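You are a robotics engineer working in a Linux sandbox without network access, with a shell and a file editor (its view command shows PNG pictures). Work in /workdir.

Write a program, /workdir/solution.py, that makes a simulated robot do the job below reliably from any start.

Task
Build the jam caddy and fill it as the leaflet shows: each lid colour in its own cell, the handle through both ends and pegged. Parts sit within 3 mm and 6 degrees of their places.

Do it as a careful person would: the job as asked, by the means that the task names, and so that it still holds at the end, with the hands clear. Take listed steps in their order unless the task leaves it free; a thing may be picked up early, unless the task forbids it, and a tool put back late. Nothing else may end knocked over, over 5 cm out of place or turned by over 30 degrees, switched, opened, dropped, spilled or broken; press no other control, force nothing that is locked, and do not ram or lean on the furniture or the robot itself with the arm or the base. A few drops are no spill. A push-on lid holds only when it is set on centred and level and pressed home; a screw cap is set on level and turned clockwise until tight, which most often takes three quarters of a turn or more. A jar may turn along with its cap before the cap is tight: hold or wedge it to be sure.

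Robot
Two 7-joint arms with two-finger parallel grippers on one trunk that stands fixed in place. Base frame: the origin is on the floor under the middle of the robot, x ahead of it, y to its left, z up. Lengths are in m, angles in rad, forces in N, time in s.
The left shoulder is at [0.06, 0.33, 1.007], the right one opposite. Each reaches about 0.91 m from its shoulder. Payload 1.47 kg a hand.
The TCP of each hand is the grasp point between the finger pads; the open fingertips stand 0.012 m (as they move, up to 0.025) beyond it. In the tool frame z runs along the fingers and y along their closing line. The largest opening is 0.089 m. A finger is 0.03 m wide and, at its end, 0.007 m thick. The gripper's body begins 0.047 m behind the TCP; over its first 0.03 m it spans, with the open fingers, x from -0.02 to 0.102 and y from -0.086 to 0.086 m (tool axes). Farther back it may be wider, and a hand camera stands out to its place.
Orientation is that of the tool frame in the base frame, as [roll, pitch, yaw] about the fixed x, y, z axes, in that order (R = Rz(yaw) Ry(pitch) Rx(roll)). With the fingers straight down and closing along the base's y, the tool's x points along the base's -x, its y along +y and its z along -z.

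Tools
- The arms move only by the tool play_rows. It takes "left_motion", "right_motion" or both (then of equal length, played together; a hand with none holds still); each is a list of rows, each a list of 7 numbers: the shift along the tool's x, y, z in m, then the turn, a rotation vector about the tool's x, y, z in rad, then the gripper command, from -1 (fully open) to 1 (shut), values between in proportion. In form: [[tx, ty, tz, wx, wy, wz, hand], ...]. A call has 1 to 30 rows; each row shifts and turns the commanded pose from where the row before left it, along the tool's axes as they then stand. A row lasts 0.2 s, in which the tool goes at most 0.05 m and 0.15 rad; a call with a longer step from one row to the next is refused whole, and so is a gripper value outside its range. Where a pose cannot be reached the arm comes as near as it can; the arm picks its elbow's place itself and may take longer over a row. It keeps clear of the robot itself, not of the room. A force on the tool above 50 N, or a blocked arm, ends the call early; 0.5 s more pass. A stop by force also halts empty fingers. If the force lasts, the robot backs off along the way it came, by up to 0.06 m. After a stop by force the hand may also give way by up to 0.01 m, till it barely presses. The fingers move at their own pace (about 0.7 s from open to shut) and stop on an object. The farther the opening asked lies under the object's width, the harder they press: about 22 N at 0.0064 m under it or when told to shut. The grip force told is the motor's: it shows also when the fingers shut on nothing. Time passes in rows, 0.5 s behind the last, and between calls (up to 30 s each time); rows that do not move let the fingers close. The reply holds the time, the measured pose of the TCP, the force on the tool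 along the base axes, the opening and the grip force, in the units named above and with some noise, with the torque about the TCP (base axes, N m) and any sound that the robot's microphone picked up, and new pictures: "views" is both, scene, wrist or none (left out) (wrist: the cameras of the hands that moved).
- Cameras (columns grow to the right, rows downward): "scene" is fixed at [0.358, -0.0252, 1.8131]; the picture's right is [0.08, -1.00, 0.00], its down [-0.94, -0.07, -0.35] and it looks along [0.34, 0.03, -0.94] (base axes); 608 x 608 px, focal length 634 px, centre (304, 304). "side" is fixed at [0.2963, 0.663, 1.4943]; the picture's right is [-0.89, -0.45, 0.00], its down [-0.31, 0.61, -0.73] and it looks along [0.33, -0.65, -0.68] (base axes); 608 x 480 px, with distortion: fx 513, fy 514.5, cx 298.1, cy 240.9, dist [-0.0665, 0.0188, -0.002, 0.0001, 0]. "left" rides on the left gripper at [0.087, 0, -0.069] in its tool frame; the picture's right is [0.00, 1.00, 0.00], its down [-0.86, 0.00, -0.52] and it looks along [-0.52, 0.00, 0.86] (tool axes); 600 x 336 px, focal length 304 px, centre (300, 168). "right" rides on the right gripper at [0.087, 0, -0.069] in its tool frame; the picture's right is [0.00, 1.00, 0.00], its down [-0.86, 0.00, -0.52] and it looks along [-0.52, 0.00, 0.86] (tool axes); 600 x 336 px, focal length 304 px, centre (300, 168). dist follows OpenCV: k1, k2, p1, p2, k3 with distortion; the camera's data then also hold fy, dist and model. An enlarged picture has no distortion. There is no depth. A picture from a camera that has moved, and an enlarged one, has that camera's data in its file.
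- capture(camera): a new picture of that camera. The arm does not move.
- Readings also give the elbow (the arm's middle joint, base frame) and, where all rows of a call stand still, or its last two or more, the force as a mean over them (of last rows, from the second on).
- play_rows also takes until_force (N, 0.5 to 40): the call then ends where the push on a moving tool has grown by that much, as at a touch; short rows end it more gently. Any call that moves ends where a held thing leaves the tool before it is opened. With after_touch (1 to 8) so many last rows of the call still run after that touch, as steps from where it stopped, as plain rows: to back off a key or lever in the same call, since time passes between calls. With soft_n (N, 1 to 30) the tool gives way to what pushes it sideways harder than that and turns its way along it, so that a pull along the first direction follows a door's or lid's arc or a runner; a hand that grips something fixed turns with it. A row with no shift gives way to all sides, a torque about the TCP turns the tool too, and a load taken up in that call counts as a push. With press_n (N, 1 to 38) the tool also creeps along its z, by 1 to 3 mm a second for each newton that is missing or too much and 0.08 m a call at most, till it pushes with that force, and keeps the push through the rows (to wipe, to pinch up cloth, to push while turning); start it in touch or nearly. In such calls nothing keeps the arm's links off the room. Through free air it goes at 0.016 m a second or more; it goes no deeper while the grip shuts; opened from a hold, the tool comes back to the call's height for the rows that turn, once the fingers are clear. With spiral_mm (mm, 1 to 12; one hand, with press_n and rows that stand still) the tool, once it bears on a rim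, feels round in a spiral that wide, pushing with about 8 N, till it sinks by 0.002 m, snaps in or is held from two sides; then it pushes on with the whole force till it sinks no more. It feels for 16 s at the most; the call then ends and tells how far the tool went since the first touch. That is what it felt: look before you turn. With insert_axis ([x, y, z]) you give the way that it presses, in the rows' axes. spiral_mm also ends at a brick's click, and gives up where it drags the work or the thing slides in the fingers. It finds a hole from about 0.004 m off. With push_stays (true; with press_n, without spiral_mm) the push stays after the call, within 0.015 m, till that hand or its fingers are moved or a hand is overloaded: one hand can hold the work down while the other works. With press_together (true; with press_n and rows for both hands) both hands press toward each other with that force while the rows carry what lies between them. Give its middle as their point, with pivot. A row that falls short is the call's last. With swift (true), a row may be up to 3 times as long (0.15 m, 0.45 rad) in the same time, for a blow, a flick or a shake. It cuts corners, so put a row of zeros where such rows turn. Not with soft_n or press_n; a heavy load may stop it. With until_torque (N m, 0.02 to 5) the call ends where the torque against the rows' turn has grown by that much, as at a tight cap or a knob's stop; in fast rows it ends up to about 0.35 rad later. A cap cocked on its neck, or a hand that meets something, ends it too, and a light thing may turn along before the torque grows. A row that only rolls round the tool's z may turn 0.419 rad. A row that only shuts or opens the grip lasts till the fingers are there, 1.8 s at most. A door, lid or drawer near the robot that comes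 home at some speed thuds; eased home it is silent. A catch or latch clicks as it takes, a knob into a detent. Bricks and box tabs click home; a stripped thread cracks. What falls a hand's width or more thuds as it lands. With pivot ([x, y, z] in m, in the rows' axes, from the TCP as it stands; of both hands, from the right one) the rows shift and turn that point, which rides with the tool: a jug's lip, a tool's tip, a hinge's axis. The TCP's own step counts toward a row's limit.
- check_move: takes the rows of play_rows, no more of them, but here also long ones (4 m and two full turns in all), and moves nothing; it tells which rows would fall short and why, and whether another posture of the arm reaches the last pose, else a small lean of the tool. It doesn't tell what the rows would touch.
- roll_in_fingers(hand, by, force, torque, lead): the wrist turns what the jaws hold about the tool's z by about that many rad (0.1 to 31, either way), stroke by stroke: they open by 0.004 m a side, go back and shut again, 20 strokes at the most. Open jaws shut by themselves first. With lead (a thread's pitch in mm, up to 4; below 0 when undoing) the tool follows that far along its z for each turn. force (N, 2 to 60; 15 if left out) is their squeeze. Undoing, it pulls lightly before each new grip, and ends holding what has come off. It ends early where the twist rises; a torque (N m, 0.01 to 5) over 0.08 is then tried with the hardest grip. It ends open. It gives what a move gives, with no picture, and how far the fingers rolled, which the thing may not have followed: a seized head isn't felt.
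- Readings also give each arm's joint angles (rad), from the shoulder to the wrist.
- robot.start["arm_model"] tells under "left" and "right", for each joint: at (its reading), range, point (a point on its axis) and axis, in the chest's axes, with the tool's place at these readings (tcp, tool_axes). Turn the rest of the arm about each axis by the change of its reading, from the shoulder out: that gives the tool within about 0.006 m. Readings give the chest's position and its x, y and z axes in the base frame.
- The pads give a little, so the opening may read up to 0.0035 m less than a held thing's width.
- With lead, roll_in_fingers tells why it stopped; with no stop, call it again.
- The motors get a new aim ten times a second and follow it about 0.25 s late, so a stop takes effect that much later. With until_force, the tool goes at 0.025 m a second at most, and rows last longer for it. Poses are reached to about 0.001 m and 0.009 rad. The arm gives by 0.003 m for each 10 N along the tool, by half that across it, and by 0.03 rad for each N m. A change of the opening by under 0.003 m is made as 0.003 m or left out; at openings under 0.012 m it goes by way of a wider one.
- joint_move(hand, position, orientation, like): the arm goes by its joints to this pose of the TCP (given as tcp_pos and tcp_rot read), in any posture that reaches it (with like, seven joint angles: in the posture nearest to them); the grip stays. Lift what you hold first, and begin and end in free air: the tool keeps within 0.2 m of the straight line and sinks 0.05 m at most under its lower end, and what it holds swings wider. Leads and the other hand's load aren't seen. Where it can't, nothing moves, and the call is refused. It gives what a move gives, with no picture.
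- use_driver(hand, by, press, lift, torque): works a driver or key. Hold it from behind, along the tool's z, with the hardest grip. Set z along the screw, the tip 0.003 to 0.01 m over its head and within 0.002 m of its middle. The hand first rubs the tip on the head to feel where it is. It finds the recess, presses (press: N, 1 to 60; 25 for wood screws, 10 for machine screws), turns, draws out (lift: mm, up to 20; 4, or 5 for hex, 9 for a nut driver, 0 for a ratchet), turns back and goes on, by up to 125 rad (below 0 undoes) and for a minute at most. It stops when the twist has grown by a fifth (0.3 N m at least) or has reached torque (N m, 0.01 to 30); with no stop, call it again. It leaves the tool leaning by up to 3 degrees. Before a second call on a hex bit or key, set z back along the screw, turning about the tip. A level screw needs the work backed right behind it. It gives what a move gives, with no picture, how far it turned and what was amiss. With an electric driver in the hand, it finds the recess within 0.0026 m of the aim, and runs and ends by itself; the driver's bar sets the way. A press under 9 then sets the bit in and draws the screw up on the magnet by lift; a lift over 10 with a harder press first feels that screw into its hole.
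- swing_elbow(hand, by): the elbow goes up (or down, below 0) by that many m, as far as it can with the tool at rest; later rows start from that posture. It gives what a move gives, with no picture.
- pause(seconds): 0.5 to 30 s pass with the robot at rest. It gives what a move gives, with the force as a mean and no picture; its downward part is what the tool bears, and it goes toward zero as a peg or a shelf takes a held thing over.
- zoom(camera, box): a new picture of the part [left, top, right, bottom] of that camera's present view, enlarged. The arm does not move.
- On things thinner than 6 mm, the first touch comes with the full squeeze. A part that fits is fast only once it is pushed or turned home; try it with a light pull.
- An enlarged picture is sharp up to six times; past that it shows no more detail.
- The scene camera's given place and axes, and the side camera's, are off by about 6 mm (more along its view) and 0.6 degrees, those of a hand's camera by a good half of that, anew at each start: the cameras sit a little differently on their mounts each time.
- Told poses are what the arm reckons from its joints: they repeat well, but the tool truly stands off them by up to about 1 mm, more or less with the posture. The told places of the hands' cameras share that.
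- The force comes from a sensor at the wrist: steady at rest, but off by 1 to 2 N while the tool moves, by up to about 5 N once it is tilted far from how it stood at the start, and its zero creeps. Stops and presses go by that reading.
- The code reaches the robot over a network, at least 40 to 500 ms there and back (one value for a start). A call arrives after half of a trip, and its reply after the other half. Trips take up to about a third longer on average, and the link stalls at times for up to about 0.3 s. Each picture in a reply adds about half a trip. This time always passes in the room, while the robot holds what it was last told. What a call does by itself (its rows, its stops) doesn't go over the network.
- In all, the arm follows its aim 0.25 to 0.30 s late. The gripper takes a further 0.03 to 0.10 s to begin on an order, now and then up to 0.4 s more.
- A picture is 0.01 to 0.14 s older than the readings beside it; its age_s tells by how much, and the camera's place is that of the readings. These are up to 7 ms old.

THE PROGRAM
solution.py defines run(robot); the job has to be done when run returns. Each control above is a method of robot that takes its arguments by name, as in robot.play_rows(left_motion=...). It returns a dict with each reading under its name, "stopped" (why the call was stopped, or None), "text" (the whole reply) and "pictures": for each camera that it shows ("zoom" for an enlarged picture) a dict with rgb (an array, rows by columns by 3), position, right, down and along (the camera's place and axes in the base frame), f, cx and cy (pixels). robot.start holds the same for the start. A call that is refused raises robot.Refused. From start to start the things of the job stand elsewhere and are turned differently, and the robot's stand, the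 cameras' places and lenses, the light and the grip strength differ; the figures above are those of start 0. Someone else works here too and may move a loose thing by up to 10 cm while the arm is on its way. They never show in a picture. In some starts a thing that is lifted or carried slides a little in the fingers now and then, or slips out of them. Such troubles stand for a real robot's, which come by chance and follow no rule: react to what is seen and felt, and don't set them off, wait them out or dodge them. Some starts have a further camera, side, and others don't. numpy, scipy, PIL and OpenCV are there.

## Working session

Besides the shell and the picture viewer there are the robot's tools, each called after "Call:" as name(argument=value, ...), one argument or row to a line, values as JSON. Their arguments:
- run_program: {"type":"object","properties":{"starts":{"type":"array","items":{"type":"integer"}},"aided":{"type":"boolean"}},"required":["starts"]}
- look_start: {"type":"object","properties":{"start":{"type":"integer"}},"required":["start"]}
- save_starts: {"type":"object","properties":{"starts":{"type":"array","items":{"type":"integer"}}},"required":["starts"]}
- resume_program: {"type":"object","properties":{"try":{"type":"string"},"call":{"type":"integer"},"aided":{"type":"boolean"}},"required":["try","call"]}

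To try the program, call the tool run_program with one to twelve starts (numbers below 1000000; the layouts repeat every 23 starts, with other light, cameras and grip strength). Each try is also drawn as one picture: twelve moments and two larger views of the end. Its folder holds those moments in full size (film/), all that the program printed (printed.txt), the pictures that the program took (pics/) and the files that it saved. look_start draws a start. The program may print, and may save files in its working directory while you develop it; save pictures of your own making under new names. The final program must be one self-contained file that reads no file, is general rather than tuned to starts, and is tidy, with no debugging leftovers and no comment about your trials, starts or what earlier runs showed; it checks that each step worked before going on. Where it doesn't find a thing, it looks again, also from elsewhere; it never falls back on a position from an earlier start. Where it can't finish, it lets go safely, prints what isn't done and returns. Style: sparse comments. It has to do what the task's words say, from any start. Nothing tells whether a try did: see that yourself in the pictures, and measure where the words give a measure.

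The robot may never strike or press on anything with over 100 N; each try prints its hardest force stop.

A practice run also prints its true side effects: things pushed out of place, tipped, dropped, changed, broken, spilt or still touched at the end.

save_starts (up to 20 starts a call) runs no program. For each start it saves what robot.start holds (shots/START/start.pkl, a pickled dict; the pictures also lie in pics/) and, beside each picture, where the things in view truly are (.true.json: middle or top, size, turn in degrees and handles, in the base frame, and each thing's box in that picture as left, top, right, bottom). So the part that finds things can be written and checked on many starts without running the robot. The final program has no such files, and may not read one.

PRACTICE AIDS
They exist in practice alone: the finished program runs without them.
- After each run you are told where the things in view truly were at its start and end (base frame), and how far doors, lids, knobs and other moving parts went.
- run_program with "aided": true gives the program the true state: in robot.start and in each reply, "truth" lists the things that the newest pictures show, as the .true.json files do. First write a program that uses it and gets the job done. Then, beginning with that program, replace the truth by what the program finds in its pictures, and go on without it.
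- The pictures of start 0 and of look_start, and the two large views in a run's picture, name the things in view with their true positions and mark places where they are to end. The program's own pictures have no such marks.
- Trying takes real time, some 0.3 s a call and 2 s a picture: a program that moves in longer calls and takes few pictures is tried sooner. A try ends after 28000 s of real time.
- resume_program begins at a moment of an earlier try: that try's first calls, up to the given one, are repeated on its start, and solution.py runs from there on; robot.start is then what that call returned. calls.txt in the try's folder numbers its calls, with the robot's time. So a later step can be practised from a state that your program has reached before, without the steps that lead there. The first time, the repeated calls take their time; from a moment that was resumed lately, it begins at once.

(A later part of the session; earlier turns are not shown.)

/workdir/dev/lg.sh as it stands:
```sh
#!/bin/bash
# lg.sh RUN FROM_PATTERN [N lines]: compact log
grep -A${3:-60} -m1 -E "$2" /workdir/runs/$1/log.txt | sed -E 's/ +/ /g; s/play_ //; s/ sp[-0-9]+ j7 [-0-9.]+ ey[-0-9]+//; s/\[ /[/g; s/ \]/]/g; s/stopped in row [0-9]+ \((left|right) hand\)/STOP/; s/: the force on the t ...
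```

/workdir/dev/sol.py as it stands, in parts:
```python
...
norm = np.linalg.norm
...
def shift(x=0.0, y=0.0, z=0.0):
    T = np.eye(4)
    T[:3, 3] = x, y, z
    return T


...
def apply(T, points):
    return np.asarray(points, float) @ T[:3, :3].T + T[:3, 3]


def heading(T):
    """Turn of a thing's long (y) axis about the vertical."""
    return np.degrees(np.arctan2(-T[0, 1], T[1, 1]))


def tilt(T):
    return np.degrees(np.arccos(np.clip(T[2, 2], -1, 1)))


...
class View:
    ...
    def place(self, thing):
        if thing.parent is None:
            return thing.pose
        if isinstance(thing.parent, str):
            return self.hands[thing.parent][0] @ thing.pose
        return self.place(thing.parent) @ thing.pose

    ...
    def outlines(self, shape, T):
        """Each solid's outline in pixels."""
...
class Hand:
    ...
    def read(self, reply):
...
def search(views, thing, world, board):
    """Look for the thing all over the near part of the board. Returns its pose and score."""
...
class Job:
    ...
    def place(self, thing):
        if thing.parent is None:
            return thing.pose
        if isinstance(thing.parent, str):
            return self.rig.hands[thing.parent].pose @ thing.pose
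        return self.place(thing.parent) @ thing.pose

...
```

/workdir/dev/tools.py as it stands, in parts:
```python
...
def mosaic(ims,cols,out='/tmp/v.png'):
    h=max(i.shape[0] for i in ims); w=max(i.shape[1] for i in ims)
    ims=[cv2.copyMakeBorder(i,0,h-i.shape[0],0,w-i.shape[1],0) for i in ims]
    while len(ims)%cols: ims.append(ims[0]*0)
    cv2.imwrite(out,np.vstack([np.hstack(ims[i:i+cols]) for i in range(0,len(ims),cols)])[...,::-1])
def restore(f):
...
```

```bash
cd /workdir/dev && cat > sw.py <<'EOF'
from tools import *
import re
def states(run,side):
    txt=open(f'/workdir/runs/{run}/texts.txt').read(); out=[]; last=None
    for blk in re.split(r'(?m)^#',txt)[1:]:
        g=lambda k: np.array(eval(re.search(side+k+r': (\[.*\])',blk)[1]))
        T=shift(*g('_tcp_pos')*1000); T[:3,:3]=Rotation.from_euler('xyz',g('_tcp_rot')).as_matrix()
        if last is None or norm(T[:3,3]-last)>40: out.append((int(blk.split()[0]),T,g('_elbow')*1000,g('_joint angles'))); last=T[:3,3]
    return out
def swivel(T,e,sign):
    S=np.array([60,330*sign,1007.]); W=apply(T,(0,0,-247))-S; a=W/norm(W); up=np.array([0,0,1.])-a*a[2]; up/=norm(up); l=np.cross(up,a)
    return np.degrees(np.arctan2((e-S)@l*sign,(e-S)@up))
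if __name__=='__main__':
  for run,lo in (('014_start7',200),('014_start8',360)):
    for n,T,e,j in states(run,'right'):
        if n>lo and (run=='014_start8' or n<260 or 345<n<385): print(run[-1],n,T[:3,3].round(0),round(heading(T)),round(180-tilt(T)),'e',e.round(0),'sw',round(swivel(T,e,-1)),j.round(1))
EOF
python3 sw.py | sed -E 's/ +/ /g; s/\. / /g' | head -40
```

```text
7 202 [ 666 -242 874.] 103 10 e [ 284 -387 1195.] sw 35 [-0.4 0.8 0.9 1.5 -0.8 1.2 2 ]
7 206 [ 667 -240 799.] 103 10 e [ 303 -390 1168.] sw 37 [-0.4 0.9 0.8 1.5 -0.9 1.1 2 ]
7 209 [ 667 -240 874.] 103 10 e [ 285 -385 1194.] sw 35 [-0.4 0.8 0.9 1.5 -0.8 1.3 2 ]
7 210 [575 -84 952.] 105 10 e [ 254 -332 1233.] sw 31 [-0.2 0.6 1 1.5 -0.7 1.4 2.2]
7 214 [573 -81 870.] 105 10 e [ 276 -334 1212.] sw 34 [-0.2 0.7 1 1.6 -0.8 1.2 2.3]
7 222 [574 -82 807.] 105 10 e [ 294 -333 1191.] sw 35 [-0.2 0.8 0.9 1.7 -0.9 1.1 2.3]
7 224 [574 -81 857.] 105 11 e [ 278 -332 1210.] sw 33 [-0.2 0.7 0.9 1.7 -0.8 1.2 2.3]
7 229 [ 574 -407 874.] 88 10 e [ 184 -426 1260.] sw 22 [-0.9 0.4 0.9 2 -0.6 1 1.9]
7 232 [ 577 -407 834.] 88 10 e [ 202 -436 1247.] sw 24 [-0.9 0.5 0.9 2 -0.7 1 2 ]
7 236 [ 578 -407 875.] 88 10 e [ 186 -427 1259.] sw 22 [-0.9 0.4 0.9 1.9 -0.6 1 1.9]
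7 237 [573 -34 952.] -121 10 e [ 275 -394 1203.] sw 49 [-0.5 0.8 1.4 1.7 -0.8 1.2 -0 ]
7 241 [572 -38 871.] -120 10 e [ 291 -402 1180.] sw 51 [-0.5 0.9 1.3 1.8 -0.9 1 0 ]
7 250 [573 -38 808.] -120 12 e [ 306 -402 1159.] sw 52 [-0.5 1 1.2 1.8 -1 0.9 0.1]
7 252 [572 -40 859.] -120 12 e [ 291 -404 1180.] sw 50 [-0.5 0.9 1.2 1.8 -0.9 1 0 ]
7 257 [ 661 -327 873.] 103 10 e [ 258 -406 1216.] sw 28 [-0.5 0.7 0.8 1.6 -0.7 1.1 1.8]
7 346 [ 580 -319 842.] 103 20 e [ 212 -378 1258.] sw 18 [-0.5 0.4 0.7 2 -0.8 1 2 ]
7 351 [640 15 959.] -75 20 e [ 325 -322 1142.] sw 57 [-0.2 1 1.2 1.1 -0.6 1.4 -1.1]
7 355 [641 13 877.] -75 21 e [ 337 -341 1116.] sw 60 [-0.2 1.1 1.2 1.2 -0.7 1.2 -1 ]
7 365 [641 14 815.] -75 21 e [ 344 -344 1095.] sw 60 [-0.2 1.2 1.1 1.3 -0.7 1.1 -1.1]
7 367 [641 13 865.] -75 21 e [ 337 -343 1116.] sw 58 [-0.2 1.1 1.1 1.3 -0.7 1.2 -1.1]
7 372 [ 741 -428 844.] -92 10 e [ 315 -458 1092.] sw 54 [-0.6 1.2 1 0.9 -0.7 1.4 -1.4]
7 375 [ 743 -428 804.] -92 10 e [ 318 -461 1077.] sw 55 [-0.6 1.2 1 0.9 -0.8 1.3 -1.4]
7 379 [ 744 -427 844.] -92 10 e [ 318 -452 1092.] sw 52 [-0.6 1.2 1 0.9 -0.7 1.4 -1.5]
7 380 [ 724 -418 911.] -92 10 e [ 299 -459 1129.] sw 52 [-0.7 1.1 1.1 1 -0.7 1.5 -1.4]
8 366 [646 -25 809.] -60 21 e [ 297 -219 1149.] sw -10 [ 0.5 0.9 -0.2 1.2 0.5 1.2 -2 ]
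8 368 [646 -26 859.] -60 21 e [ 290 -225 1165.] sw -9 [ 0.5 0.8 -0.2 1.2 0.5 1.3 -1.9]
8 373 [ 734 -252 914.] 101 11 e [ 299 -211 1139.] sw -45 [ 0.6 1 -0.9 1 0.6 1.4 1.3]
8 374 [ 742 -267 847.] 87 10 e [ 317 -214 1103.] sw -50 [ 0.6 1.1 -0.9 1 0.7 1.4 1.5]
8 377 [ 740 -270 804.] 86 10 e [ 320 -210 1089.] sw -50 [ 0.6 1.2 -0.9 1 0.7 1.3 1.5]
8 381 [ 741 -270 845.] 86 10 e [ 318 -217 1104.] sw -49 [ 0.6 1.1 -0.9 1 0.6 1.4 1.5]
8 382 [ 609 -408 860.] -90 10 e [ 236 -313 1247.] sw -15 [ 0.2 0.5 -0.5 1.8 0.5 1 -2.1]
8 395 [ 610 -210 859.] -91 10 e [ 216 -263 1252.] sw -12 [ 0.5 0.4 -0.4 1.8 0.4 0.9 -1.7]
8 445 [ 613 -189 910.] -90 8 e [ 203 -268 1261.] sw -9 [ 0.5 0.4 -0.4 1.8 0.3 1 -1.6]
8 450 [ 532 -191 961.] 82 17 e [ 99 -337 1302.] sw 3 [ 1 -0.1 -0.8 2.2 0.2 0.8 1.8]
```

```bash
cd /workdir && dev/lg.sh 014_start9 "^take right orange" 14 | cut -c1-150; dev/lg.sh 014_start5 "^calibrate_scene" 2 | cut -c1-200; cd dev; cat > t9.py <<'EOF'
from tools import *
ims=[]
def ov(f,z=1.0):
    V,U,W,free,re=restore('/workdir/runs/'+f+'.pkl'); v=V[0]; im=v.rgb.copy()
    for t in U:
        for o in v.outlines(t.shape,v.place(t)): cv2.polylines(im,[o.astype(np.int32)],True,(0,255,255),1)
    return cv2.resize(im,(600,int(600*im.shape[0]/im.shape[1])))[:400]
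ims=[ov('014_start1/sight145'),ov('014_start8/sight154'),ov('014_start4/sight049'),ov('014_start7/sight049'),ov('014_start5/fit005')]
V,U,W,_,_=restore('/workdir/runs/014_start6/end.pkl'); ims.append(cv2.resize(V[0].rgb[200:480,0:420],(600,400)))
mosaic(ims,3)
EOF
python3 t9.py
```

```text
take right orange jar [call 227, 1138s]
choose right orange jar [call 227, 1138s]
 -> (582.6,-443.2,799.1 h88.00 t170.0) held [-7.93 -0. 67.79 -122.05 122.05 -10.68] end (-30.8,-0.0,8.0 h150.00 t0.0)
 #228 r (582.4,-444.1,874.3 h88.23 t169.7) w88.7 F[-0.1 0.3 -0.3] 
 fit33 orange jar 0.74/118 d[-0.39 4.47 0.12 0. 0. 0.62] nudge
 sight79 orange jar r30 True (581.2,-443.6,731.1 h-1.38 t0.0) moved 3.9
 #230 r (582.7,-443.7,874.7 h88.25 t169.7) w60.9 F[-0.32 0.14 -0.23] 
 #231 r (581.7,-439.7,834.9 h88.77 t169.6) w60.9 F[-0.1 0.3 -0.2] 
 #232 r (581.6,-439.6,811.2 h88.74 t170.0) w60.9 F[-0.5 -0.1 0.2] 6 STOP
TROUBLE the hand cannot get down to the orange jar
w - 1) * CELL_X, (column - 1) * CELL_Y, FLOOR))
 ^^^^^^^^^^^^^^^^^^^^^^^^^^^^^^^^^^^^^^^^^^^^^^^^^^^^^^^^^^^^
 File "solution.py", line 1201, in g
 r = f(self, *a, **k)
 File "solution.py", line 1052, in put
calibrate_scene [call 26, 142s]
 fit5 frame 0.17/965 d[0. 0. 0. -0. 0. -0.] mount [25.89 16.72 -5.88 -0. 0.07 -0.19] nudge
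calibrate right [call 27, 144s]
```

View /tmp/v.png

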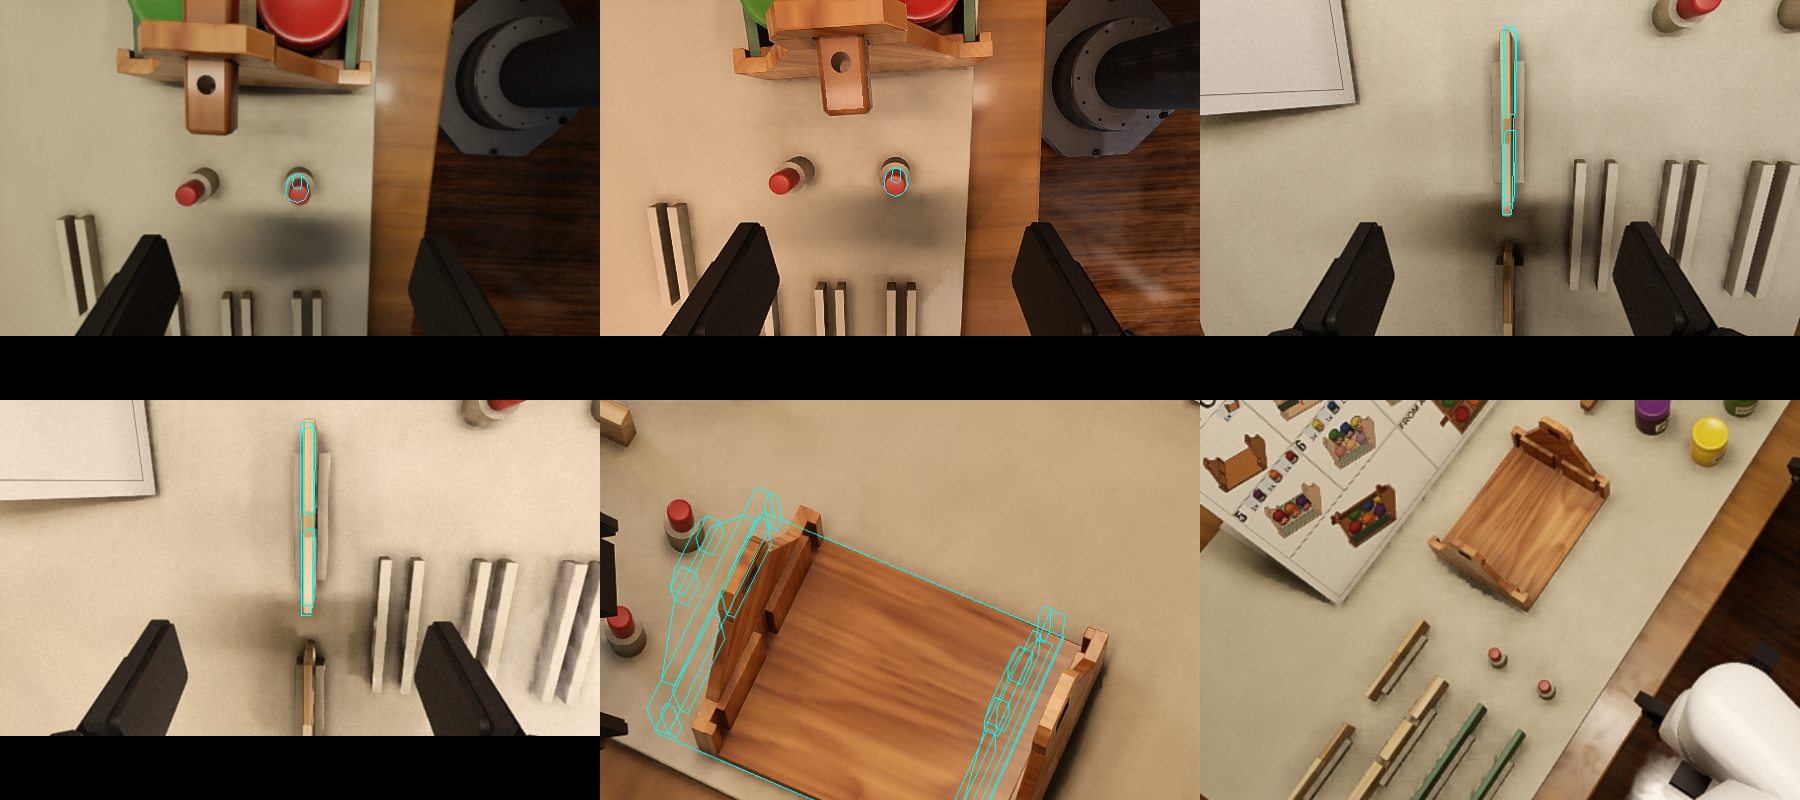

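```bash
cd /workdir && wc -l src/*.py && cat build.sh
```

```text
  239 src/1_geometry.py
  286 src/2_vision.py
  153 src/3_arm.py
   38 src/4_world.py
  435 src/5_job.py
   69 src/9_dev.py
 1220 total
#!/bin/bash
cd /workdir; cat src/[1-8]_*.py > solution.py
if [ "$1" = dev ]; then cat src/9_dev.py >> solution.py; fi
cp solution.py dev/sol.py
```

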